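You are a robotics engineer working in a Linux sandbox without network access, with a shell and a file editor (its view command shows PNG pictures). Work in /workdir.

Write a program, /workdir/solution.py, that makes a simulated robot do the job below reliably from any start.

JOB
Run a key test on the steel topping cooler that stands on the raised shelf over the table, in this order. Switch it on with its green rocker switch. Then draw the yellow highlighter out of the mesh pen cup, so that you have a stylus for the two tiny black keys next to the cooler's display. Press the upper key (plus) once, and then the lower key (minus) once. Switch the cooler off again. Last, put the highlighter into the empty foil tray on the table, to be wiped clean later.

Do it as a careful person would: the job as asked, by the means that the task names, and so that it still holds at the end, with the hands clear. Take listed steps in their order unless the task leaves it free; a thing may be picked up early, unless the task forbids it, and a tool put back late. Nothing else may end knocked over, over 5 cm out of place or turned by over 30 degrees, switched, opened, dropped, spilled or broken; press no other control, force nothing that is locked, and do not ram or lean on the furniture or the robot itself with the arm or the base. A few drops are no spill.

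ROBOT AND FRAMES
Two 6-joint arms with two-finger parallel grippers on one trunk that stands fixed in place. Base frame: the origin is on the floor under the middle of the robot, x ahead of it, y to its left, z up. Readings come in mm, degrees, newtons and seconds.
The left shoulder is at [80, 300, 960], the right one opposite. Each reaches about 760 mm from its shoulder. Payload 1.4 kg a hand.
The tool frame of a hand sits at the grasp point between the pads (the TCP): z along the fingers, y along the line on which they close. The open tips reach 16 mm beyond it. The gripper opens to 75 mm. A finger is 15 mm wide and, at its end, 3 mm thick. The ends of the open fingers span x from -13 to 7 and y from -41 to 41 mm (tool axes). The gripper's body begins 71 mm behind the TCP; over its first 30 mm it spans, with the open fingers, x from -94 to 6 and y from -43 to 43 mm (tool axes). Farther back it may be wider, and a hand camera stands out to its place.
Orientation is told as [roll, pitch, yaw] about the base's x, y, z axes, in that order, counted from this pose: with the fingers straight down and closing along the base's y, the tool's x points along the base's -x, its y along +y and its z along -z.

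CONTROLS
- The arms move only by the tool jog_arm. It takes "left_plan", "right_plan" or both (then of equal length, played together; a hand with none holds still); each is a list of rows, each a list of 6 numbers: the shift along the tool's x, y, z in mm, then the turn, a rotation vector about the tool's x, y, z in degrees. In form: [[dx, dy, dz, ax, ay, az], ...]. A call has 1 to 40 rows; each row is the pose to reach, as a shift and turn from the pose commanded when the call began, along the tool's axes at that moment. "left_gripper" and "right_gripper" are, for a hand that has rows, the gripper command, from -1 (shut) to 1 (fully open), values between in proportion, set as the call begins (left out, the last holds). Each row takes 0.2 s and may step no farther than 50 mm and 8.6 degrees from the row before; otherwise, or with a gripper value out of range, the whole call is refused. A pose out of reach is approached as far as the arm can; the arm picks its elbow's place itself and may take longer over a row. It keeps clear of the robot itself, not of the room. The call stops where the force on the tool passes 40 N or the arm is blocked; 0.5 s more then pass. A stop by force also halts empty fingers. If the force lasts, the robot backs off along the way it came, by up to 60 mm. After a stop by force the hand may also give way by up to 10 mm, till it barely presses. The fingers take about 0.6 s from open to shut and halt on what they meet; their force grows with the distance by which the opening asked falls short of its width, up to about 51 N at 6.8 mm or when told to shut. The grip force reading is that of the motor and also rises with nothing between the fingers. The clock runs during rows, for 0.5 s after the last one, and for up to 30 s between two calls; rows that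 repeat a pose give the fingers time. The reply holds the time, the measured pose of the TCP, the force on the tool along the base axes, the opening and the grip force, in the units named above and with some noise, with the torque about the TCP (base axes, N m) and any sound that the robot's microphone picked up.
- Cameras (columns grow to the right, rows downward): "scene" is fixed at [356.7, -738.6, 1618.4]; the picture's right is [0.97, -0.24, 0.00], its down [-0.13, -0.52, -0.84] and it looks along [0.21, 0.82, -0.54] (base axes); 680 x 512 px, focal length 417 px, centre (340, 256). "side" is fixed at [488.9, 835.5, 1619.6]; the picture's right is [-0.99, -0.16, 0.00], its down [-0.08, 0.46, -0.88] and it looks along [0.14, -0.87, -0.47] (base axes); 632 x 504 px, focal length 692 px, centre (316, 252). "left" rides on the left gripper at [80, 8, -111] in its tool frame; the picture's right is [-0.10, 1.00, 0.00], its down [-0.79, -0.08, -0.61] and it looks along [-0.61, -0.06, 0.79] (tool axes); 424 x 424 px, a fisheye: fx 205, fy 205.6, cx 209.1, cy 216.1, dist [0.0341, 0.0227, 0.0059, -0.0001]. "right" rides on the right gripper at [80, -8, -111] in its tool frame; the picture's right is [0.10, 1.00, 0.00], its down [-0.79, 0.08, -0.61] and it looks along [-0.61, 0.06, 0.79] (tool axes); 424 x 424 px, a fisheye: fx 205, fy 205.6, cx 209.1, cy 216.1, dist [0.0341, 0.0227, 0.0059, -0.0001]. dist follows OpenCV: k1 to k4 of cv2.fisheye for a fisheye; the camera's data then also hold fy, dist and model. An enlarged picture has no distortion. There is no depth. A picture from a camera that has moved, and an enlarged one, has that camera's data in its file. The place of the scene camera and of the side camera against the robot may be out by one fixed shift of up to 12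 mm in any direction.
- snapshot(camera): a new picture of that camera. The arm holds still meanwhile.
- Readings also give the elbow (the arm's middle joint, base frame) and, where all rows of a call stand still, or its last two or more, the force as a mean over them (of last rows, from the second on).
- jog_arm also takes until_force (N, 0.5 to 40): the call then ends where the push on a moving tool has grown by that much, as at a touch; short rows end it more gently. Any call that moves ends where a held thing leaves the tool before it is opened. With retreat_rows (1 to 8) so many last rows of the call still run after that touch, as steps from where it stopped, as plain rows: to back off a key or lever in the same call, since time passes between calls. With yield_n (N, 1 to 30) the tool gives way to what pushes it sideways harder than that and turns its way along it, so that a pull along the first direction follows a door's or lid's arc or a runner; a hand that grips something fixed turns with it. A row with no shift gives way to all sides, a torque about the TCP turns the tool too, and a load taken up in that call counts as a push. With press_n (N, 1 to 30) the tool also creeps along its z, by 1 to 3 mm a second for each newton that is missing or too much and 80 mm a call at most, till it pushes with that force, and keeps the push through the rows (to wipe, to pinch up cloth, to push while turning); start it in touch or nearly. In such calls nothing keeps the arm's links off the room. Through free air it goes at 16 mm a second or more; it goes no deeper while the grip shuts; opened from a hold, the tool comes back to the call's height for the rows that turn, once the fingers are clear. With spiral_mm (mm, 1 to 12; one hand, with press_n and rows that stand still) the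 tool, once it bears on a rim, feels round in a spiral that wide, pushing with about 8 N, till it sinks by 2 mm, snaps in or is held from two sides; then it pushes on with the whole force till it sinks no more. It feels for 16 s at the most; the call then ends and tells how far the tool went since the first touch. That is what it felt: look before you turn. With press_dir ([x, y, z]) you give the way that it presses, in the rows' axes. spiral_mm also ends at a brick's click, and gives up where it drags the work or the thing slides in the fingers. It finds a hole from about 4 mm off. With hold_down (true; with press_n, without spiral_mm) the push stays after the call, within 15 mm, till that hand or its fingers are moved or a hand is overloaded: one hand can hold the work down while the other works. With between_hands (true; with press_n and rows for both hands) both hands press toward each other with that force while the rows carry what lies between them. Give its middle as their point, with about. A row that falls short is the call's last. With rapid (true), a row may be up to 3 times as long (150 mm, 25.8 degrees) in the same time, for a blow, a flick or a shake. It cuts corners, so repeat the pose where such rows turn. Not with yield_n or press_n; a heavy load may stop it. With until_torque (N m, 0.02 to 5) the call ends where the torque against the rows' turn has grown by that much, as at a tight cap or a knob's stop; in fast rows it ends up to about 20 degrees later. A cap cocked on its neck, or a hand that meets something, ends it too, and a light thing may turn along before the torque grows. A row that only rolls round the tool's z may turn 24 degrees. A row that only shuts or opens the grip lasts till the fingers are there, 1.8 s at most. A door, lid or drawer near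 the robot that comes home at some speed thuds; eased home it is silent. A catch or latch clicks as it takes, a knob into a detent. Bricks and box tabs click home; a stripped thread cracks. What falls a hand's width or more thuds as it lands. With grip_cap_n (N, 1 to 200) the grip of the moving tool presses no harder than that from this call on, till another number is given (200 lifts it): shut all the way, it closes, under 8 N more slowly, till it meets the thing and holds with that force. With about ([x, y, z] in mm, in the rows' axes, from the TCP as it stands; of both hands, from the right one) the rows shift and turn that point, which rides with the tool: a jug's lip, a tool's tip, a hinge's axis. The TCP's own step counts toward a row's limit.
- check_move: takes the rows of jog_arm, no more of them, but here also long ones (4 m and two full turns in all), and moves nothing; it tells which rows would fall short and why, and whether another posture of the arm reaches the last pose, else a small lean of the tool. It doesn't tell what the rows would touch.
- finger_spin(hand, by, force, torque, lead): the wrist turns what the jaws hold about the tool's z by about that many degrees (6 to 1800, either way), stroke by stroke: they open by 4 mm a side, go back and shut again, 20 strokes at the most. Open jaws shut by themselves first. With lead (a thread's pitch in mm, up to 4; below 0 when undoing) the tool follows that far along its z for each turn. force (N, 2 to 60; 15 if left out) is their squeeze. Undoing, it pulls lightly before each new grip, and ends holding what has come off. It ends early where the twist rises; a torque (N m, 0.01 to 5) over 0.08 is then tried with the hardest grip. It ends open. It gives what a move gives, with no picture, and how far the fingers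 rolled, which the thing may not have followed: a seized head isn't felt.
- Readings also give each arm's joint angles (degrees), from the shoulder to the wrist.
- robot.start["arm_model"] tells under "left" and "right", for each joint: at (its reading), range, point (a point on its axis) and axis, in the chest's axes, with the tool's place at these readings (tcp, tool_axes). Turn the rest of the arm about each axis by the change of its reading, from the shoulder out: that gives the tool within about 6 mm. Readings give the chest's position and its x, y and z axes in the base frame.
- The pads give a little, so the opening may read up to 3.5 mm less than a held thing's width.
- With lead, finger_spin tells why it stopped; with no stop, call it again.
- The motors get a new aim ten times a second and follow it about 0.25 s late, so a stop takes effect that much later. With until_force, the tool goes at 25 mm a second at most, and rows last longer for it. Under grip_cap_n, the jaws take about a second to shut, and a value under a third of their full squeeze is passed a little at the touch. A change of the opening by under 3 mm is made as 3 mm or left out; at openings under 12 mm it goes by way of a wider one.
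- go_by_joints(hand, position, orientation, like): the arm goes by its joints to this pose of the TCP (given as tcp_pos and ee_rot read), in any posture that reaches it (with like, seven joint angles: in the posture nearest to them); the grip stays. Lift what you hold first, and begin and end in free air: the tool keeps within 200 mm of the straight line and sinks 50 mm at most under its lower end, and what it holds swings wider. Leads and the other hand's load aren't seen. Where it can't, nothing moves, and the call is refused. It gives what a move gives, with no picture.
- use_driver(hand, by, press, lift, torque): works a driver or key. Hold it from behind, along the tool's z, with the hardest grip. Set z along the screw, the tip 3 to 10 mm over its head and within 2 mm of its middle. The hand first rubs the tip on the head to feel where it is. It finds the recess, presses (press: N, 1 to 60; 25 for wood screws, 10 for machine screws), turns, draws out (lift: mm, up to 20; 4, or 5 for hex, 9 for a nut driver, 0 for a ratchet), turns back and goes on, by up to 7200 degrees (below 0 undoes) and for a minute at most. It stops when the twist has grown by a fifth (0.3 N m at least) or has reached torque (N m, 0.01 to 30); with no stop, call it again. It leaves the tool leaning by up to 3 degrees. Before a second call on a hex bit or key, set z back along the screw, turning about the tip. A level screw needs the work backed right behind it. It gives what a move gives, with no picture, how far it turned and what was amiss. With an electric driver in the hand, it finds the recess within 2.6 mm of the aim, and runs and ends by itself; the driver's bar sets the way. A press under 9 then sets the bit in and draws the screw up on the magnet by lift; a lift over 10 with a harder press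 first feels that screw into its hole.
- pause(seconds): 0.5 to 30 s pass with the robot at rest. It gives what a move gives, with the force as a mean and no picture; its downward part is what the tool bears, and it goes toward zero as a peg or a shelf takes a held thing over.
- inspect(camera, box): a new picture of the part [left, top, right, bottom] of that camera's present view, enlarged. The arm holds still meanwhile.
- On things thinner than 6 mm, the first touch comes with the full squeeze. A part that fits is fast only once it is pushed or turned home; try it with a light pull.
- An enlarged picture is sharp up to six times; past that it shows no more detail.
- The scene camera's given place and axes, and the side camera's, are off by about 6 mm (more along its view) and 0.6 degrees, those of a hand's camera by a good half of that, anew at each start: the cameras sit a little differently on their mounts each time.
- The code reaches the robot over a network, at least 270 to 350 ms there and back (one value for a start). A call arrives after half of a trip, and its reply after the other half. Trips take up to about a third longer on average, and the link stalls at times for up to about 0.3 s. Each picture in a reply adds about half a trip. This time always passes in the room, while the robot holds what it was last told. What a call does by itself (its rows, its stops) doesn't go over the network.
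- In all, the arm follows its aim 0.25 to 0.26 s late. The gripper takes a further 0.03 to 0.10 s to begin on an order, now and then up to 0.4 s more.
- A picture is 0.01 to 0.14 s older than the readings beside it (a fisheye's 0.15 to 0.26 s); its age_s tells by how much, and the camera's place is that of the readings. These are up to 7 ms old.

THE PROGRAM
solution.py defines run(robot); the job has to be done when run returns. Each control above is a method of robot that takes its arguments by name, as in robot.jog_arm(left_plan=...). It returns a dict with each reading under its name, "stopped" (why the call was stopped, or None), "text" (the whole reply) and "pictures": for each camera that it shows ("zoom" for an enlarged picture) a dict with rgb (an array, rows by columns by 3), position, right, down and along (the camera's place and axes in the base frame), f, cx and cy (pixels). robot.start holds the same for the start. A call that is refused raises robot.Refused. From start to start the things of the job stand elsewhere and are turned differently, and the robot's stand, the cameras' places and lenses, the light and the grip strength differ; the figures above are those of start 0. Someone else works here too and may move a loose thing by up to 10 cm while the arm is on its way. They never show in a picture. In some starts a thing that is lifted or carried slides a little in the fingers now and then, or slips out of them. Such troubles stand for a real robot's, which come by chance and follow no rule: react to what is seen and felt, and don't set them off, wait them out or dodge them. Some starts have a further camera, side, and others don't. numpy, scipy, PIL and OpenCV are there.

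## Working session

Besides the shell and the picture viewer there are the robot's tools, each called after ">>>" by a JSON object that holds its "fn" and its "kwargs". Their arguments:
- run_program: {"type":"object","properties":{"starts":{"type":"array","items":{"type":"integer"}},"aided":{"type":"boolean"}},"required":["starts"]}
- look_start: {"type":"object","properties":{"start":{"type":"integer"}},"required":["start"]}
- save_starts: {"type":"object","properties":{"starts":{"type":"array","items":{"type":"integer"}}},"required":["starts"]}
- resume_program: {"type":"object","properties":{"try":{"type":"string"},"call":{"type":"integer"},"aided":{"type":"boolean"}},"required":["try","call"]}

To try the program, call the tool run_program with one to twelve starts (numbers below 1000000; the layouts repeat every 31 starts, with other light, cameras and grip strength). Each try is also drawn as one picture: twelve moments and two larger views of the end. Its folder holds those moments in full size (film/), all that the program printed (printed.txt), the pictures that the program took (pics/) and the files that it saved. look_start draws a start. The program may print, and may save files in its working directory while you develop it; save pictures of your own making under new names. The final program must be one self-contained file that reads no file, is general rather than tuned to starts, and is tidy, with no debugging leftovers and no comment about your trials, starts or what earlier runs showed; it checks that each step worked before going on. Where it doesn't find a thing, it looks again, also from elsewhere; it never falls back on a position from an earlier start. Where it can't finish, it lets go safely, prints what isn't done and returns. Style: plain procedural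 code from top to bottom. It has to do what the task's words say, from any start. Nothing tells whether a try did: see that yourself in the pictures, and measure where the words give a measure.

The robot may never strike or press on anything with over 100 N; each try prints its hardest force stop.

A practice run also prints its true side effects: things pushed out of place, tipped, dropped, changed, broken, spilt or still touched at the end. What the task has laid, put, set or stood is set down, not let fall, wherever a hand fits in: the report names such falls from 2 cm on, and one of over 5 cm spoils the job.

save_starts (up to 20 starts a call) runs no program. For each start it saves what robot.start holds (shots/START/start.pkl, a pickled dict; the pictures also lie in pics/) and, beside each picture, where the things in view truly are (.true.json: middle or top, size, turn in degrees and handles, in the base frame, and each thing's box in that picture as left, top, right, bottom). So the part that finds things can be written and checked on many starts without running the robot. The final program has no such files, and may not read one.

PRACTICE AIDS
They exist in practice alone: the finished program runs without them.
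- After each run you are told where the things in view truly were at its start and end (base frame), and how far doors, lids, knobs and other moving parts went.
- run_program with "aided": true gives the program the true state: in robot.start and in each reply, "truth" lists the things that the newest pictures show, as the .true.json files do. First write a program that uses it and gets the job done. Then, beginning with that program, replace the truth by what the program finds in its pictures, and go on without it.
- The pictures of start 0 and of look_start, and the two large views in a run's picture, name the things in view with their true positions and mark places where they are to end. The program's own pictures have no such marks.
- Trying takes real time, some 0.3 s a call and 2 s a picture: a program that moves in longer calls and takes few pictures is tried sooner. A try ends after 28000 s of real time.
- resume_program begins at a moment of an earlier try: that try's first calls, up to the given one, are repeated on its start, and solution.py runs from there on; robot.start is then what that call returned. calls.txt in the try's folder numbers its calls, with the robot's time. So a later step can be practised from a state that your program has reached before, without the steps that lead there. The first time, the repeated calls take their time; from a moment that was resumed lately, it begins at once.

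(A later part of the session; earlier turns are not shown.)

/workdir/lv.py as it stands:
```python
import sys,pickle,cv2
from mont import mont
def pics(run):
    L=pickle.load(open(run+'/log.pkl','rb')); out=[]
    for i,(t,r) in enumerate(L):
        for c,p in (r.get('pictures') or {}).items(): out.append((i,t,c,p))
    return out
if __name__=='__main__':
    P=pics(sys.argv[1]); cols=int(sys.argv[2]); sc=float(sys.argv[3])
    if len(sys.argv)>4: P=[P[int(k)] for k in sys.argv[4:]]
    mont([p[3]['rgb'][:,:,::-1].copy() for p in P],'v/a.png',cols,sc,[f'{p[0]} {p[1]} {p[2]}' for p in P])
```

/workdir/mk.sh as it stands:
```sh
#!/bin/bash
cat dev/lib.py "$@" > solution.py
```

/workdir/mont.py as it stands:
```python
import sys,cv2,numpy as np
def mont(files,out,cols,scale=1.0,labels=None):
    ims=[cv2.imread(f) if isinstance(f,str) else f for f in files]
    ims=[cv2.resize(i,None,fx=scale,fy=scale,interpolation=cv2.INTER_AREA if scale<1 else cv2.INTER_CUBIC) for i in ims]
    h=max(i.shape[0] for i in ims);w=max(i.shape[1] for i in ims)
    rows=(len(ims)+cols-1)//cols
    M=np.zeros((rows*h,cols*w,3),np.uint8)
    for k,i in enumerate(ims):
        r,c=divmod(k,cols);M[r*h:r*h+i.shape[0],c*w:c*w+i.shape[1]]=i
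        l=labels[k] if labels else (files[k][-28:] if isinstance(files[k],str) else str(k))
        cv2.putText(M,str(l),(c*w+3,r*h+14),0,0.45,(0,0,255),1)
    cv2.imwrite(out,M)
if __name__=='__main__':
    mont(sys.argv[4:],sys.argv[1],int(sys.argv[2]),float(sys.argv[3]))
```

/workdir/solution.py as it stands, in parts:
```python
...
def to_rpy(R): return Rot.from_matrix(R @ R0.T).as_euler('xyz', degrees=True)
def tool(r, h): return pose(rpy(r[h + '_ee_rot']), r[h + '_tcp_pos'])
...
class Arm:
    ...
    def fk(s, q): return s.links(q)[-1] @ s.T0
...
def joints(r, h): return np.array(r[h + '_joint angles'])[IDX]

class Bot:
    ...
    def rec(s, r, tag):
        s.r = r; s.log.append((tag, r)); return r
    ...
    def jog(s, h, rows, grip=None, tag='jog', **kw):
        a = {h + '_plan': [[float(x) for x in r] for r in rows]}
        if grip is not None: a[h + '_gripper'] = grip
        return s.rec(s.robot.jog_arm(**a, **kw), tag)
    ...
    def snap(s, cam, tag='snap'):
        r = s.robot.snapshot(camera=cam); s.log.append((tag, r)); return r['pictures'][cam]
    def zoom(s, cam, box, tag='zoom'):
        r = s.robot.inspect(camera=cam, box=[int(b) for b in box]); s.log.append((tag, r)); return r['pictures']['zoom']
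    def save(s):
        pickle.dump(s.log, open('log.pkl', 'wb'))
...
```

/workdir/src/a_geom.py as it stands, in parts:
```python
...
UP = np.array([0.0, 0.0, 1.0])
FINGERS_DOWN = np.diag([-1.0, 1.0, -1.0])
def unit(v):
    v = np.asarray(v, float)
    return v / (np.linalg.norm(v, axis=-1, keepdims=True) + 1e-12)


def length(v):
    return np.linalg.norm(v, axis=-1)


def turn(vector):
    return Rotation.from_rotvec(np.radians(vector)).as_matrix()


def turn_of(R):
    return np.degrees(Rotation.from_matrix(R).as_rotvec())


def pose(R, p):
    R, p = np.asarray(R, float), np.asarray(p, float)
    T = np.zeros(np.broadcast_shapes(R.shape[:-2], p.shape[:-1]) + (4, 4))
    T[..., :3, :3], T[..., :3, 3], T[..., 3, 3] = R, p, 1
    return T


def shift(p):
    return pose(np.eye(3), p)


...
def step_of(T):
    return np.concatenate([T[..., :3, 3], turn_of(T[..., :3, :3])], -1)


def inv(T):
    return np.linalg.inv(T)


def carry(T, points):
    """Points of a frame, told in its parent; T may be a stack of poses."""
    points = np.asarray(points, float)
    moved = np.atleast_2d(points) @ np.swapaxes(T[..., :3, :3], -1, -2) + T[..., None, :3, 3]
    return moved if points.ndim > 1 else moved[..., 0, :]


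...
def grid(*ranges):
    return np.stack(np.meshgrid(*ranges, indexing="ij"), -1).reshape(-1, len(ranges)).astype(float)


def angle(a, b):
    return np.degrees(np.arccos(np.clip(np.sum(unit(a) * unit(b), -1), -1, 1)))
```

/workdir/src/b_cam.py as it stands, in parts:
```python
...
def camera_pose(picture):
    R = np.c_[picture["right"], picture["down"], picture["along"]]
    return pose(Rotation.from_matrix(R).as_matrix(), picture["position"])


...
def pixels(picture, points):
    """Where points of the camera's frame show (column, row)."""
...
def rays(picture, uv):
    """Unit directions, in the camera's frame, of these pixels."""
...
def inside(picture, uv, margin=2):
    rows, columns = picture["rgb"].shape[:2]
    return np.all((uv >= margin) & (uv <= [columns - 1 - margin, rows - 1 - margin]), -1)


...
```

```bash
cd /workdir
cat > src/c_arm.py <<'E'

# ---------------------------------------------------------------- the arms' kinematics

JOINTS = [0, 1, 3, 4, 5, 6]
FINGERS_AHEAD = turn([0, -90, 0]) @ FINGERS_DOWN
AHEAD, LEFT = np.eye(3)[:2]


def arm_geometry(start, hand):
    """The links as complex numbers (outward, up) in the arm's plane at zero joint angles."""
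    model, chest = start["arm_model"][hand], np.array(start["chest position"])
    q = np.array(model["at"])[JOINTS]
    point, axis = np.array(model["point"])[JOINTS] + chest, unit(np.array(model["axis"])[JOINTS])
    R = np.array(model["tool_axes"]).T
    wrist = point[5] + axis[5] * ((point[4] - point[5]) @ axis[5])
    outward = np.cross(axis[1], UP)
    links = np.diff([point[0], point[1], point[2], point[3], wrist], axis=0) @ (outward + 1j * UP)
    links = links * np.exp(1j * np.radians(np.r_[0, np.cumsum(q[1:4])]))
    swing_axis = turn(axis[1] * (q[1:4].sum() - 90)) @ UP
    signs = np.sign([axis[0] @ UP, 1, 1, 1, axis[4] @ swing_axis, axis[5] @ R[:, 2]])
    limits = np.array(model["range"], float)[JOINTS]
    limits[2, 0] = np.degrees(np.angle(links[2] / links[1]))
    return dict(foot=point[0], links=links, signs=signs, limits=limits, tcp=R.T @ (model["tcp"] + chest - wrist))


def skeleton(arm, q):
    """Shoulder, elbow and the two wrist points."""
    yaw = np.radians(q[..., 0] * arm["signs"][0])[..., None]
    pitch = np.concatenate([np.zeros_like(yaw), np.cumsum(q[..., 1:4], -1)], -1)
    plane = np.cumsum(arm["links"] * np.exp(-1j * np.radians(pitch)), -1)
    return arm["foot"] + np.stack([plane.real * np.cos(yaw), plane.real * np.sin(yaw), plane.imag], -1)


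def forward(arm, q):
    q = np.asarray(q, float)
    a = (q - [0, 0, 0, 0, 90, 0]) * arm["signs"]
    R = (turn(a[..., :1] * UP) @ turn((a[..., 1:4].sum(-1, keepdims=True) - 90) * LEFT)
         @ turn(a[..., 4:5] * UP) @ turn(a[..., 5:] * AHEAD) @ FINGERS_AHEAD)
    return pose(R, skeleton(arm, q)[..., 3, :] + R @ arm["tcp"])


def inverse(arm, T):
    """Joint angles for a pose, and the degrees to spare at the nearest joint limit (below 0: out of reach)."""
    R = T[..., :3, :3]
    wrist = T[..., :3, 3] - R @ arm["tcp"] - arm["foot"]
    yaw = np.degrees(np.arctan2(wrist[..., 1], wrist[..., 0]))
    M = turn(-yaw[..., None] * UP) @ R @ FINGERS_AHEAD.T
    pitch = np.degrees(np.arctan2(-M[..., 2, 0], M[..., 0, 0])) + 90
    swing = np.degrees(np.arcsin(np.clip(M[..., 1, 0], -1, 1)))
    roll = np.degrees(np.arctan2(-M[..., 1, 2], M[..., 1, 1]))
    shoulder, upper, fore, short = arm["links"]
    span = length(wrist[..., :2]) + 1j * wrist[..., 2] - shoulder - short * np.exp(-1j * np.radians(pitch))
    bend = np.arccos(np.clip((abs(span) ** 2 - abs(upper) ** 2 - abs(fore) ** 2) / (2 * abs(upper * fore)), -1, 1))
    elbow = bend + np.angle(fore / upper)
    lift = np.degrees(np.angle((upper + fore * np.exp(-1j * elbow)) / span))
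    elbow = np.degrees(elbow)
    q = np.stack([yaw, lift, elbow, pitch - lift - elbow, swing, roll], -1) * arm["signs"] + [0, 0, 0, 0, 90, 0]
    spare = np.minimum(q - arm["limits"][:, 0], arm["limits"][:, 1] - q).min(-1)
    return q, spare - np.maximum(abs(span) - abs(upper) - abs(fore), 0)

E
cat > dev/e3.py <<'E'
def run(robot):
    b = Bot(robot); b.log.append(('start', robot.start)); h='left'
    arm=arm_geometry(robot.start,h); np.set_printoptions(suppress=True,linewidth=200)
    S={'c':None}
    def go(T,tag,hold=1,n=None,**kw):
        d=step_of(inv(S['c'])@T); n=n or int(max(1,np.ceil(length(d[:3])/30),np.ceil(length(d[3:])/7)))
        r=b.jog(h,[d*k/n for k in range(1,n+1)]+[d]*hold,tag=tag,**kw); S['c']=T; rep(tag); return r
    def rep(tag):
        M=b.T(h); r=b.r
        print(tag,'dq',(inverse(arm,M)[0]-inverse(arm,S['c'])[0]).round(2),'dp',(M[:3,3]-S['c'][:3,3]).round(1),'p',M[:3,3],'q',b.q(h)[1:4],'F',r.get(h+'_mean force',r[h+'_ft_force']),[l for l in r['text'].split('\n') if not l.startswith(('left_','right_','chest','clock','left joints'))])
    try:
        T=pose(turn([0,-15,0])@FINGERS_AHEAD,[560,0,1200])
        b.rec(robot.go_by_joints(hand=h,position=T[:3,3].tolist(),orientation=to_rpy(T[:3,:3]).tolist()),'gbj'); S['c']=T; rep('gbj')
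        b.rec(robot.pause(seconds=3),'pause'); rep('pause')
        for d in [(0,0,3)]*4+[(0,0,-3)]*6+[(0,3,0)]*4+[(0,-3,0)]*5+[(4,0,0)]*4+[(-4,0,0)]*4:
            go(shift(d)@S['c'],str(d))
        b.rec(robot.pause(seconds=3),'pause'); rep('pause')
        q=np.array([35,45,60,-40,90,-90.])
        go(forward(arm,q),'far',grip=-1)
        for e in (45,35,28,23,19,16,14):
            q[1]+=(q[2]-e)/2; q[3]+=(q[2]-e)/2; q[2]=e
            go(forward(arm,q),f'e{e}',n=3)
        for k in range(3): go(S['c']@shift([0,0,5]),'beyond',n=2)
        for k in range(6): go(S['c']@shift([0,0,-5]),'back',n=2)
        T=pose(turn([0,-5,0])@FINGERS_AHEAD,[600,380,1200]); go(T,'view')
        b.rec(robot.go_by_joints(hand=h,position=T[:3,3].tolist(),orientation=to_rpy(T[:3,:3]).tolist()),'gbj'); S['c']=T; rep('gbj')
        for g in (-1,0,1):
            r=b.jog(h,[[0]*6]*3,grip=g); print(r['left_grip_width'],r['left_grasp_force']); b.snap(h); b.zoom(h,[130,160,290,320])
    finally:
        b.save()
E
./mk.sh src/a_geom.py src/b_cam.py src/c_arm.py dev/e3.py; python3 - <<'E'
exec(open('solution.py').read())
st=pickle.load(open('shots/0/start.pkl','rb'))
for h in('left','right'):
    A=arm_geometry(st,h); a=Arm(st,h); print(A)
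    q=np.array([[10,20,70,-20,60,50.],[-30,40,100,30,120,-80]])
    print(np.abs(forward(A,q)-[a.fk(x) for x in q]).max(), inverse(A,forward(A,q)), inverse(A,forward(A,q[0])))
E
```

```text
{'foot': array([ 60.3, 299.8, 919.3]), 'links': array([ 2.00002475e+01 +40.9j       , -1.07154039e-02+264.04205975j,
       -5.99559133e+01+245.03705529j,  5.00007485e-02 +73.9208558j ]), 'signs': array([-1.,  1.,  1.,  1.,  1., -1.]), 'limits': array([[-148.        ,  173.        ],
       [ -88.        ,  118.        ],
       [  13.74673218,  175.        ],
       [ -88.        ,   88.        ],
       [   2.        ,  178.        ],
       [-118.        ,  118.        ]]), 'tcp': array([ 4.39905935e+01, -1.39244834e-03,  1.66341150e+02])}
0.04201609432942632 (array([[ 10.,  20.,  70., -20.,  60.,  50.],
       [-30.,  40., 100.,  30., 120., -80.]]), array([56.25326782, 38.        ])) (array([ 10.,  20.,  70., -20.,  60.,  50.]), np.float64(56.25326781535368))
{'foot': array([  60.3, -300.2,  919.3]), 'links': array([ 2.00002484e+01 +40.9j       , -3.81567717e-03+263.99253241j,
       -5.99828732e+01+244.99484637j, -3.80166488e-02 +73.9690229j ]), 'signs': array([ 1.,  1.,  1.,  1., -1.,  1.]), 'limits': array([[-148.        ,  173.        ],
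       [ -88.        ,  118.        ],
       [  13.75645665,  175.        ],
       [ -88.        ,   88.        ],
       [   2.        ,  178.        ],
       [-118.        ,  118.        ]]), 'tcp': array([4.40607985e+01, 2.00467953e-02, 1.66348500e+02])}
0.053255178656485214 (array([[ 10.,  20.,  70., -20.,  60.,  50.],
       [-30.,  40., 100.,  30., 120., -80.]]), array([56.24354335, 38.        ])) (array([ 10.,  20.,  70., -20.,  60.,  50.]), np.float64(56.24354334899355))
```

>>> {"fn": "run_program", "kwargs": {"starts": [5], "aided": true}}

```text
start 5: the program ran to its end; ended at 85 s after 58 calls; force stops 0; side effects: none; picture: runs/005_start5/film.png
truly, at the start (base frame, mm): topping cooler power switch middle [750.0, 269.0, 1250.0], turned to -7.0 degrees (shut -7.0, open 7.0); highlighter middle [557.0, -28.0, 914.0], turned 2.0 degrees; topping cooler warmer key middle [748.0, 239.0, 1210.0], slid to -0.0 (shut 0.0, open 2.0); topping cooler colder key middle [748.0, 239.0, 1191.0], slid to -0.0 (shut 0.0, open 2.0); foil tray middle [592.0, -231.0, 871.0], turned 60.0 degrees; mesh pen cup middle [570.0, -25.0, 899.0], turned 2.0 degrees; pan divider bar middle [728.0, 299.0, 1115.0], turned 2.0 degrees
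truly, at the end (base frame, mm): topping cooler power switch middle [750.0, 269.0, 1250.0], turned to -7.0 degrees (shut -7.0, open 7.0); highlighter middle [557.0, -28.0, 914.0], turned 2.0 degrees; topping cooler warmer key middle [748.0, 239.0, 1210.0], slid to -0.0 (shut 0.0, open 2.0); topping cooler colder key middle [748.0, 239.0, 1191.0], slid to -0.0 (shut 0.0, open 2.0); foil tray middle [592.0, -231.0, 871.0], turned 60.0 degrees; pan divider bar middle [728.0, 299.0, 1115.0], turned 2.0 degrees; pan divider bar middle [719.0, 619.0, 1115.0], turned 1.0 degrees; mesh pen cup middle [570.0, -25.0, 899.0], turned 2.0 degrees; salt shaker middle [842.0, 228.0, 1407.0], turned -58.0 degrees; spice shaker middle [827.0, 152.0, 1415.0], turned -50.0 degrees
truly, parts that move: topping cooler power switch turns from -7 (shut) to 7 (open) degrees: -7 at the start, -7 to -7 on the way, -7 at the end; topping cooler warmer key slides from 0 (shut) to 2 (open) mm: -0 at the start, -0 to -0 on the way, -0 at the end; topping cooler colder key slides from 0 (shut) to 2 (open) mm: -0 at the start, -0 to -0 on the way, -0 at the end
2.3, 7.9, -3.1] []
e23 dq [ 0.4  -0.91  0.64 -0.53 -0.04  0.13] dp [-5.7 -2.3  7.9] p [ 665.1  -76.5 1262. ] q [ 62.6  23.8 -22.2] F [-4.9, 1.8, -1.2] []
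e19 dq [ 0.33 -0.29 -0.4  -0.11 -0.16  0.08] dp [-4.8 -2.2  7.1] p [ 667.   -77.1 1261.3] q [ 65.1  18.9 -19.8] F [-4.1, 0.8, -0.1] []
e16 dq [ 0.33 -1.7   2.39 -1.49 -0.16  0.08] dp [-5.2 -1.9  7.3] p [ 667.   -77.1 1261.4] q [ 65.   18.9 -19.8] F [-3.5, 1.0, 0.3] []
e14 dq [ 0.2  -2.01  3.09 -1.77 -0.04  0.13] dp [-3.9 -0.5  6.7] p [ 668.4  -75.8 1260.6] q [ 66.2  16.7 -18.6] F [-2.6, 1.1, 0.7] []
beyond dq [ 0.2  -1.95  3.01 -1.76 -0.04  0.13] dp [-7.6  2.1  4.7] p [ 668.4  -75.8 1260.7] q [ 66.2  16.7 -18.6] F [-1.1, 1.0, 1.3] ['left hand out of reach, approached as far as the arm can: row 2 (row 2: the arm is stretched; short by 5.0 mm and 0.0 degrees)']
beyond dq [ 0.2  -1.92  3.01 -1.78 -0.04  0.13] dp [-11.4   4.7   2.6] p [ 668.4  -75.8 1260.7] q [ 66.2  16.7 -18.6] F [-2.2, 1.3, 0.5] ['left hand out of reach, approached as far as the arm can: row 2 (row 2: the arm is stretched; short by 5.0 mm and 0.0 degrees)']
beyond dq [ 0.04 -0.48  0.   -0.12  0.08  0.3 ] dp [-13.7   9.2   0.5] p [ 669.8  -73.9 1260.7] q [ 66.6  15.7 -18. ] F [-1.2, 2.0, 0.8] ['left hand out of reach, approached as far as the arm can: row 2 (row 2: the arm is stretched; short by 5.0 mm and 0.0 degrees)']
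back dq [ 0.12 -6.49 15.72 -7.63  0.    0.22] dp [ -6.6   2.8 -21.7] p [ 673.2  -77.7 1236.4] q [ 61.6  29.5 -24.5] F [7.5, -4.9, 1.1] []
back dq [  0.05  -9.7   21.82 -11.01   0.07   0.3 ] dp [ -6.9   4.4 -17.6] p [ 669.1  -73.5 1238.4] q [ 58.4  35.5 -27.8] F [8.5, -4.9, 1.5] []
back dq [  0.03 -12.15  26.86 -13.31   0.05   0.3 ] dp [ -6.4   4.3 -18.8] p [ 665.9  -71.  1235.1] q [ 55.9  40.8 -30.4] F [8.0, -5.8, 1.7] []
back dq [ 0.02 -6.54 15.47 -7.63  0.14  0.27] dp [ -6.3   4.6 -18.7] p [ 662.3  -68.1 1233.1] q [ 53.8  45.2 -32.7] F [8.5, -5.9, 1.5] []
back dq [ 0.05 -5.07 12.54 -6.26  0.17  0.25] dp [ -6.4   4.3 -18.4] p [ 658.5  -65.8 1231.3] q [ 52.1  48.9 -34.7] F [7.7, -5.2, 0.6] []
back dq [ 0.03 -4.29 10.9  -5.3   0.06  0.3 ] dp [ -6.3   4.1 -18.5] p [ 654.9  -63.4 1229.1] q [ 50.4  52.3 -36.5] F [6.9, -5.3, 0.9] []
view dq [-1.52 -1.71  4.18 -2.4  -1.41  0.05] dp [-10.1   8.2 -10.4] p [ 589.9  388.2 1189.6] q [  5.5 100.5 -21.1] F [-0.6, -0.4, -0.6] []
gbj dq [-0.28 -0.77  0.81 -0.96 -0.26  0.06] dp [-3.5  1.1  4.1] p [ 596.5  381.1 1204.1] q [  6.5  97.1 -19.5] F [-5.5, 0.2, -3.0] []
0.0 38.8
38.2 0.1
74.9 0.1
```

```bash
cd /workdir; head -38 runs/005_start5/printed.txt | sed 's/ q \[[^]]*\]//; s/\[\]//; s/  */ /g' | cut -c1-170; python3 lv.py runs/005_start5 6 0.75 4 5 6 7 8 9
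```

```text
gbj dq [ 0.09 0.71 0.37 -0.13 -0.41 0.22] dp [ 1.6 -4. -9. ] p [ 561.6 -4. 1191. ] F [-1.7, 0.9, -3.6] 
pause dq [ 0.09 0.67 0.41 -0.11 -0.51 0.24] dp [ 1.5 -4.2 -9. ] p [ 561.5 -4.2 1191. ] F [-0.54, 0.05, -1.98] 
(0, 0, 3) dq [ 0.16 0.74 0.39 -0.36 -0.26 0.21] dp [ 1.3 -4.2 -8.7] p [ 561.3 -4.2 1194.3] F [-0.2, 0.4, -2.3] 
(0, 0, 3) dq [ 0.13 0.79 0.42 -0.44 -0.29 0.14] dp [ 1.6 -4.2 -9.2] p [ 561.6 -4.2 1196.8] F [0.2, -0.5, -3.2] 
(0, 0, 3) dq [ 0.1 0.75 0.69 -0.39 -0.29 0.21] dp [ 1.7 -3.9 -11.1] p [ 561.7 -3.9 1197.9] F [-0.4, -0.2, -2.8] 
(0, 0, 3) dq [ 0.11 0.72 0.4 -0.22 -0.29 0.22] dp [ 1.7 -4. -9.2] p [ 561.7 -4. 1202.8] F [-0.8, 0.8, -2.8] 
(0, 0, -3) dq [ 0.11 0.62 -0.13 0.42 -0.28 0.26] dp [ 1.5 -3.9 -6.2] p [ 561.5 -3.9 1202.8] F [2.8, -2.3, 0.7] 
(0, 0, -3) dq [ 0.09 0.64 -0.58 0.55 -0.24 0.2 ] dp [ 1.7 -3.6 -3.4] p [ 561.7 -3.6 1202.6] F [2.7, -3.1, 3.3] 
(0, 0, -3) dq [ 0.11 0.51 -0.38 0.62 -0.21 0.18] dp [ 1.2 -3.3 -3.9] p [ 561.2 -3.3 1199.1] F [1.9, -2.7, 1.5] 
(0, 0, -3) dq [ 0.12 0.46 -0.31 0.6 -0.2 0.18] dp [ 1. -3.2 -3.9] p [ 561. -3.2 1196.1] F [3.3, -2.7, 1.6] 
(0, 0, -3) dq [ 0.09 0.37 -0.38 0.75 -0.21 0.24] dp [ 0.9 -2.9 -3.1] p [ 560.9 -2.9 1193.9] F [2.9, -2.7, 0.9] 
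(0, 0, -3) dq [ 0.15 0.35 -0.53 0.61 -0.09 0.14] dp [ 0.5 -2.9 -1.3] p [ 560.5 -2.9 1192.7] F [2.0, -3.8, 1.6] 
(0, 3, 0) dq [ 0.19 0.76 -0.46 0.79 0. 0.1 ] dp [ 1.6 -4.1 -6.5] p [ 561.6 -1.1 1187.5] F [3.5, -3.8, 0.9] 
(0, 3, 0) dq [ 0.27 0.81 -0.2 0.41 0.26 -0.07] dp [ 1.2 -3.9 -7.8] p [ 561.2 2.1 1186.2] F [3.3, -3.0, 0.4] 
(0, 3, 0) dq [ 0.31 0.72 -0.24 0.5 0.39 -0.13] dp [ 0.8 -3.6 -7. ] p [ 560.8 5.4 1187. ] F [2.9, -3.4, 0.9] 
(0, 3, 0) dq [ 0.25 0.97 -0.46 0.47 0.42 -0.18] dp [ 1.9 -3.6 -7.5] p [ 561.9 8.4 1186.5] F [4.0, -5.0, 0.7] 
(0, -3, 0) dq [ 0.09 0.54 0.1 0.54 0.2 -0. ] dp [ 1.3 -1.8 -7.9] p [ 561.3 7.2 1186.1] F [0.7, -1.2, -0.2] 
(0, -3, 0) dq [-0.09 0.11 0.66 0.34 -0.09 0.08] dp [ 0.8 0.2 -7.4] p [ 560.8 6.2 1186.6] F [-1.4, 1.8, -1.9] 
(0, -3, 0) dq [-0.27 -0.37 0.66 0.34 -0.31 0.13] dp [ 0.3 2.4 -2.6] p [ 560.3 5.4 1191.4] F [-1.6, 2.0, -1.6] 
(0, -3, 0) dq [-0.18 -0.69 0.74 0.03 -0.27 0.13] dp [-1.2 2.7 0.9] p [ 558.8 2.7 1194.9] F [-4.0, 3.5, -1.5] 
(0, -3, 0) dq [-0.22 -0.8 0.79 0.1 -0.29 0.2 ] dp [-1.3 3.2 1.4] p [ 558.7 0.2 1195.4] F [-4.2, 4.3, -2.0] 
(4, 0, 0) dq [-0.03 -0.7 0.62 -0.31 -0.05 0.1 ] dp [-2.1 2.1 3. ] p [ 561.9 -0.9 1197. ] F [-3.6, 3.2, -1.0] 
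(4, 0, 0) dq [ 0.16 -0.68 0.59 -0.51 0.2 -0.08] dp [-3.1 1.3 3.6] p [ 564.9 -1.7 1197.6] F [-4.3, 3.7, -1.7] 
(4, 0, 0) dq [ 0.13 -0.47 0.4 -0.52 0.15 -0.22] dp [-2.3 0.9 3.1] p [ 569.7 -2.1 1197.1] F [-4.6, 3.3, -1.6] 
(4, 0, 0) dq [ 0.24 -0.7 0.59 -0.52 0.34 -0.36] dp [-3.6 1.2 3.9] p [ 572.4 -1.8 1197.9] F [-4.9, 2.5, -1.9] 
(-4, 0, 0) dq [-0.01 -0.04 -0.43 -0.07 0.02 -0.19] dp [-0.1 0.4 4. ] p [ 571.9 -2.6 1198. ] F [1.6, -0.6, 0.9] 
(-4, 0, 0) dq [-0.1 0.6 -0.5 0.37 -0.18 -0.1 ] dp [ 2.5 -1.3 -3.1] p [ 570.5 -4.3 1190.9] F [3.1, -2.7, 0.8] 
(-4, 0, 0) dq [-0.27 0.9 -0.27 0.45 -0.38 0.08] dp [ 4.3 -1.3 -8. ] p [ 568.3 -4.3 1186. ] F [5.2, -2.6, 1.0] 
(-4, 0, 0) dq [-0.25 0.99 -0.58 0.55 -0.44 0.22] dp [ 4.5 -2.2 -6.7] p [ 564.5 -5.2 1187.3] F [4.4, -2.5, 0.7] 
pause dq [-0.25 0.99 -0.58 0.55 -0.44 0.22] dp [ 4.5 -2.2 -6.7] p [ 564.5 -5.2 1187.3] F [4.4, -3.49, 1.08] 
far dq [ 0.14 -0.63 0.52 -0.49 0.07 0.3 ] dp [-3.2 0.6 4.6] p [ 636.2 -51.7 1247.3] F [-10.4, 6.0, -3.4] 
e45 dq [ 0.13 -0.91 0.94 -0.93 0.07 0.3 ] dp [-4.1 1.2 6.4] p [ 652.8 -63.3 1256.1] F [-8.2, 5.0, -1.3] 
e35 dq [ 0.12 -1.16 1.25 -0.99 0.06 0.31] dp [-4.3 1.4 7.3] p [ 660.7 -68.7 1259.9] F [-8.1, 6.0, -2.5] 
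e28 dq [ 0.29 -0.94 0.94 -0.8 -0.01 0.23] dp [-4.8 -1.1 6.6] p [ 664.1 -74. 1260.4] F [-12.3, 7.9, -3.1] 
e23 dq [ 0.4 -0.91 0.64 -0.53 -0.04 0.13] dp [-5.7 -2.3 7.9] p [ 665.1 -76.5 1262. ] F [-4.9, 1.8, -1.2] 
e19 dq [ 0.33 -0.29 -0.4 -0.11 -0.16 0.08] dp [-4.8 -2.2 7.1] p [ 667. -77.1 1261.3] F [-4.1, 0.8, -0.1] 
e16 dq [ 0.33 -1.7 2.39 -1.49 -0.16 0.08] dp [-5.2 -1.9 7.3] p [ 667. -77.1 1261.4] F [-3.5, 1.0, 0.3] 
e14 dq [ 0.2 -2.01 3.09 -1.77 -0.04 0.13] dp [-3.9 -0.5 6.7] p [ 668.4 -75.8 1260.6] F [-2.6, 1.1, 0.7] 
```

View /workdir/v/a.png

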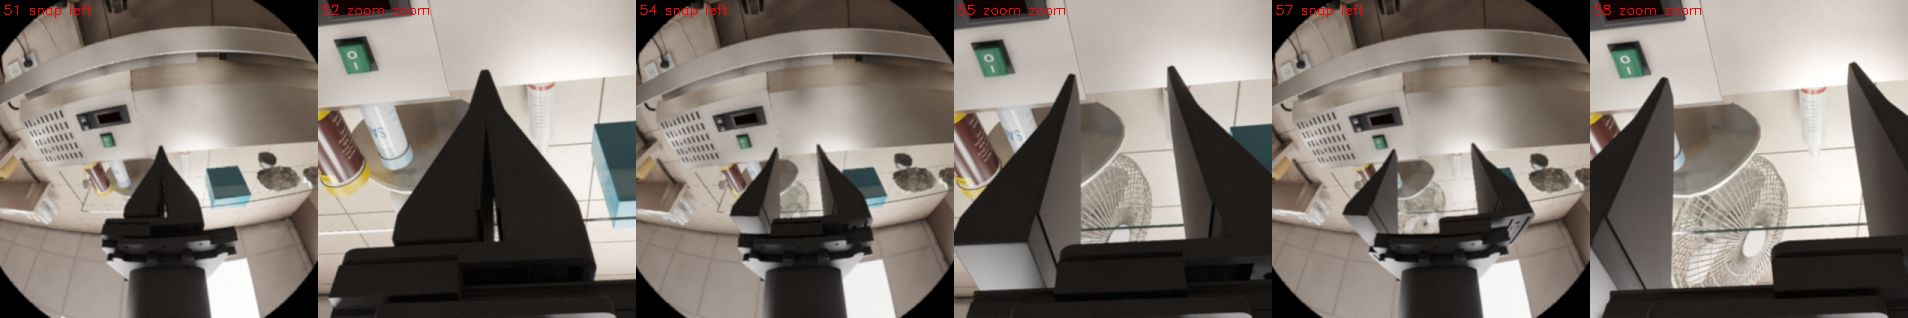

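```bash
cd /workdir
cat > t2.py <<'E'
exec(open('solution.py').read())
np.set_printoptions(suppress=True,linewidth=200)
import re
L=pickle.load(open('runs/005_start5/log.pkl','rb')); arm=arm_geometry(L[0][1],'left')
lines=open('runs/005_start5/printed.txt').read().split('\n')
def jac(arm,q):
    T=forward(arm,q); Ts=forward(arm,q+0.01*np.eye(6))
    return np.c_[(Ts[:,:3,3]-T[:3,3])/1000/np.radians(0.01),turn_of(Ts[:,:3,:3]@T[:3,:3].T)/0.01].T
tau=[];dq=[]
for (tag,r),l in zip(L[1:33],lines):
    dq.append([float(x) for x in re.search(r'dq \[([^]]*)\]',l).group(1).split()])
    tau.append(jac(arm,joints(r,'left')).T@np.r_[r['left_ft_force'],r['left_ft_torque']])
tau=np.array(tau);dq=np.array(dq)
for j in range(6): print(j,np.polyfit(np.radians(dq[:,j]),tau[:,j],1).round(2),np.corrcoef(dq[:,j],tau[:,j])[0,1].round(2))
# average finger picture
from mont import mont
ims=[]
for s in (0,3,7,12):
  for h in ('left',):
    st=pickle.load(open(f'shots/{s}/start.pkl','rb')); p=st['pictures'][h]; M=inv(tool(st,h))@camera_pose(p); print(step_of(M).round(2))
M=inv(tool(L[56][1],'left'))@camera_pose(L[57][1]['pictures']['left'])
for i,w in ((52,0),(58,37.45)):
    p=L[i][1]['pictures']['zoom']; im=cv2.resize((255*(p['rgb'][:,:,::-1]/255)**0.5).astype(np.uint8),None,fx=2,fy=2,interpolation=cv2.INTER_CUBIC)
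    for P in grid([-13,7],[-w-3.5,-w,w,w+3.5],[16]).tolist()+[[0,w,0],[0,-w,0]]:
        u=pixels(p,carry(inv(M),P))*2+0.5; cv2.circle(im,tuple(int(round(x)) for x in u),2,(0,0,255),-1)
    ims.append(im)
mont(ims,'v/a.png',2)
E
python3 t2.py
```

```text
0 [97.36  0.09] 0.53
1 [57.66  0.02] 0.78
2 [64.34  0.06] 0.76
3 [-3.26  0.08] -0.09
4 [ 3.24 -0.06] 0.03
5 [3.35 0.  ] 0.1
[  80.36    7.28 -110.39  -28.54  -31.29   91.75]
[  80.7     7.71 -110.33  -28.46  -31.46   91.81]
[  80.7     7.39 -110.47  -28.37  -31.4    91.72]
[  80.33    7.33 -110.4   -28.38  -31.32   91.8 ]
```

View /workdir/v/a.png

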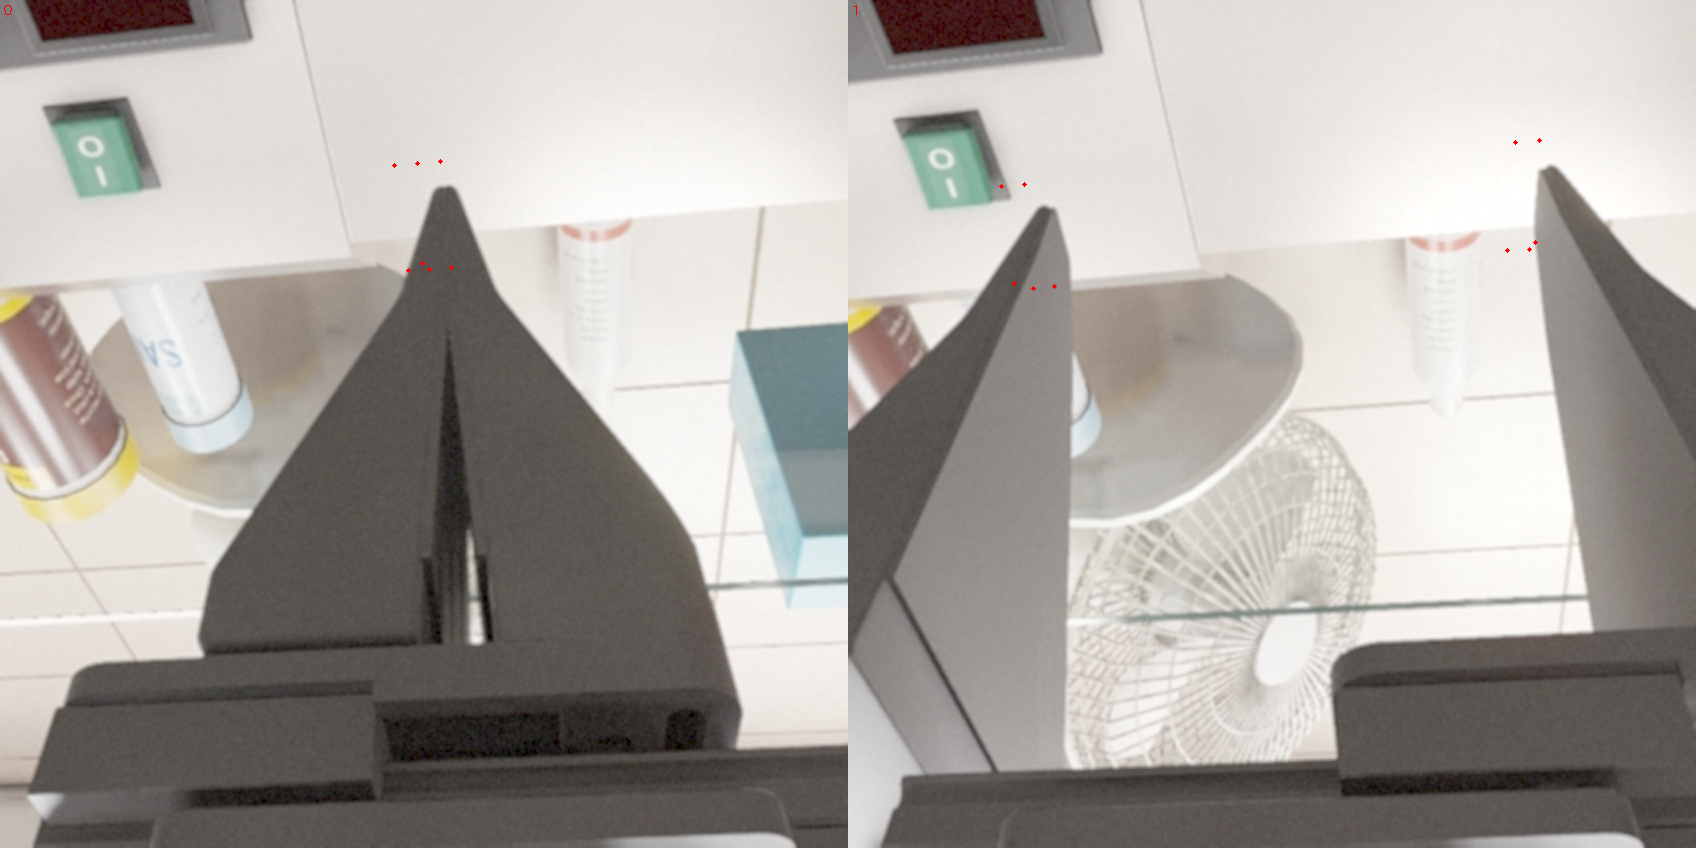

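```bash
cd /workdir
cat > dev/data.py <<'E'
import json,glob,pickle,numpy as np
def shot(s):
    T={}
    for f in glob.glob(f'shots/{s}/pics/*.true.json'):
        for t in json.load(open(f))['things']: T[t['name']]=t
    return pickle.load(open(f'shots/{s}/start.pkl','rb')),T
E
cat > t3.py <<'E'
exec(open('solution.py').read()); exec(open('dev/data.py').read())
from mont import mont
np.set_printoptions(suppress=True,linewidth=200)
out=[]
tr=[]
for z in (850,1108):
    ims=[]
    for s in range(40):
        st,T=shot(s); sw=T['topping cooler power switch']; yaw=np.degrees(np.arctan2(-sw['axis'][0],sw['axis'][1])); W=pose(turn(yaw*UP),sw['centre'])
        if z==850 and s<31: tr.append(np.r_[carry(inv(W),T['foil tray']['centre'])[:2],(T['foil tray']['yaw']-yaw)%180])
        yy,xx=np.meshgrid(np.arange(300,-1200,-2.),np.arange(400,-500,-2.))
        for c in('scene','side'):
            p=st['pictures'][c]; u=pixels(p,carry(inv(camera_pose(p))@W,np.c_[xx.ravel(),yy.ravel(),np.full(yy.size,z-1250)])).reshape(*yy.shape,2).astype(np.float32)
            im=cv2.remap(p['rgb'][:,:,::-1].copy(),u,None,cv2.INTER_LINEAR).astype(np.float16); im[~inside(p,u)]=np.nan; ims.append(im)
    m=np.nan_to_num(np.nanmean(np.array(ims),0,dtype=np.float32)).astype(np.uint8); m[::50,::4]=(0,255,255); m[::4,::50]=(0,255,255); cv2.circle(m,(150,200),3,(0,0,255)); out.append(m)
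mont(out,'v/a.png',2,1.2)
print(np.array(tr).round().astype(int).tolist()); print(carry(inv(W),T['mesh pen cup']['centre']),carry(inv(W),T['highlighter']['centre']))
L=pickle.load(open('runs/005_start5/log.pkl','rb'))
M=inv(tool(L[56][1],'left'))@camera_pose(L[57][1]['pictures']['left']); p=L[58][1]['pictures']['zoom']
uv=(np.array([[1047-848,206],[1551-848,165]])-0.5)/2
r=least_squares(lambda d:(pixels(p,carry(inv(M@shift(d)),[[7,-38.1,16],[7,38.1,16]]))-uv).ravel(),np.zeros(3)); print(r.x,r.fun); M=M@shift(r.x)
for y,pts in((-37.45,[(1055,208),(1070,262),(1072,320),(1071,450),(1020,270),(985,350)]),(37.45,[(1540,170),(1535,225),(1541,290),(1560,440),(1580,230),(1630,310)])):
    d=rays(p,(np.array(pts)-[848.5,0.5])/2)@M[:3,:3].T; print((M[:3,3]+d*((y-M[1,3])/d[:,1:2])).round(1).tolist())
E
python3 t3.py 2>&1 | grep -v -i warn
```

```text
[[-140, -473, 15], [-217, -505, 75], [-160, -563, 67], [-227, -473, 10], [-86, -545, 97], [-173, -495, 58], [-176, -519, 166], [-165, -528, 176], [-152, -464, 44], [-218, -484, 55], [-217, -557, 163], [-218, -575, 139], [-171, -517, 48], [-242, -593, 107], [-81, -528, 93], [-178, -545, 168], [-218, -594, 74], [-113, -586, 170], [-211, -462, 151], [-184, -559, 151], [-175, -539, 94], [-101, -534, 167], [-116, -479, 106], [-170, -587, 92], [-190, -444, 171], [-209, -559, 63], [-190, -502, 0], [-125, -453, 85], [-79, -503, 91], [-216, -533, 33], [-143, -481, 76]]
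[-189.80204339 -288.26235329 -351.        ] [-202.83943617 -290.0020054  -336.        ]
[-4.46569216 -3.51756452  0.88452785] [ 0.03157934  0.37462047 -0.03059632 -0.36295922]
[[5.7, -37.4, 17.6], [-4.8, -37.4, 17.6], [-11.2, -37.4, 10.6], [-23.0, -37.4, -6.5], [9.8, -37.4, -4.0], [11.5, -37.4, -22.3]]
[[4.1, 37.4, 19.3], [-6.1, 37.4, 19.4], [-13.9, 37.4, 12.5], [-29.2, 37.4, -5.5], [8.0, 37.4, -2.7], [11.1, 37.4, -23.3]]
```

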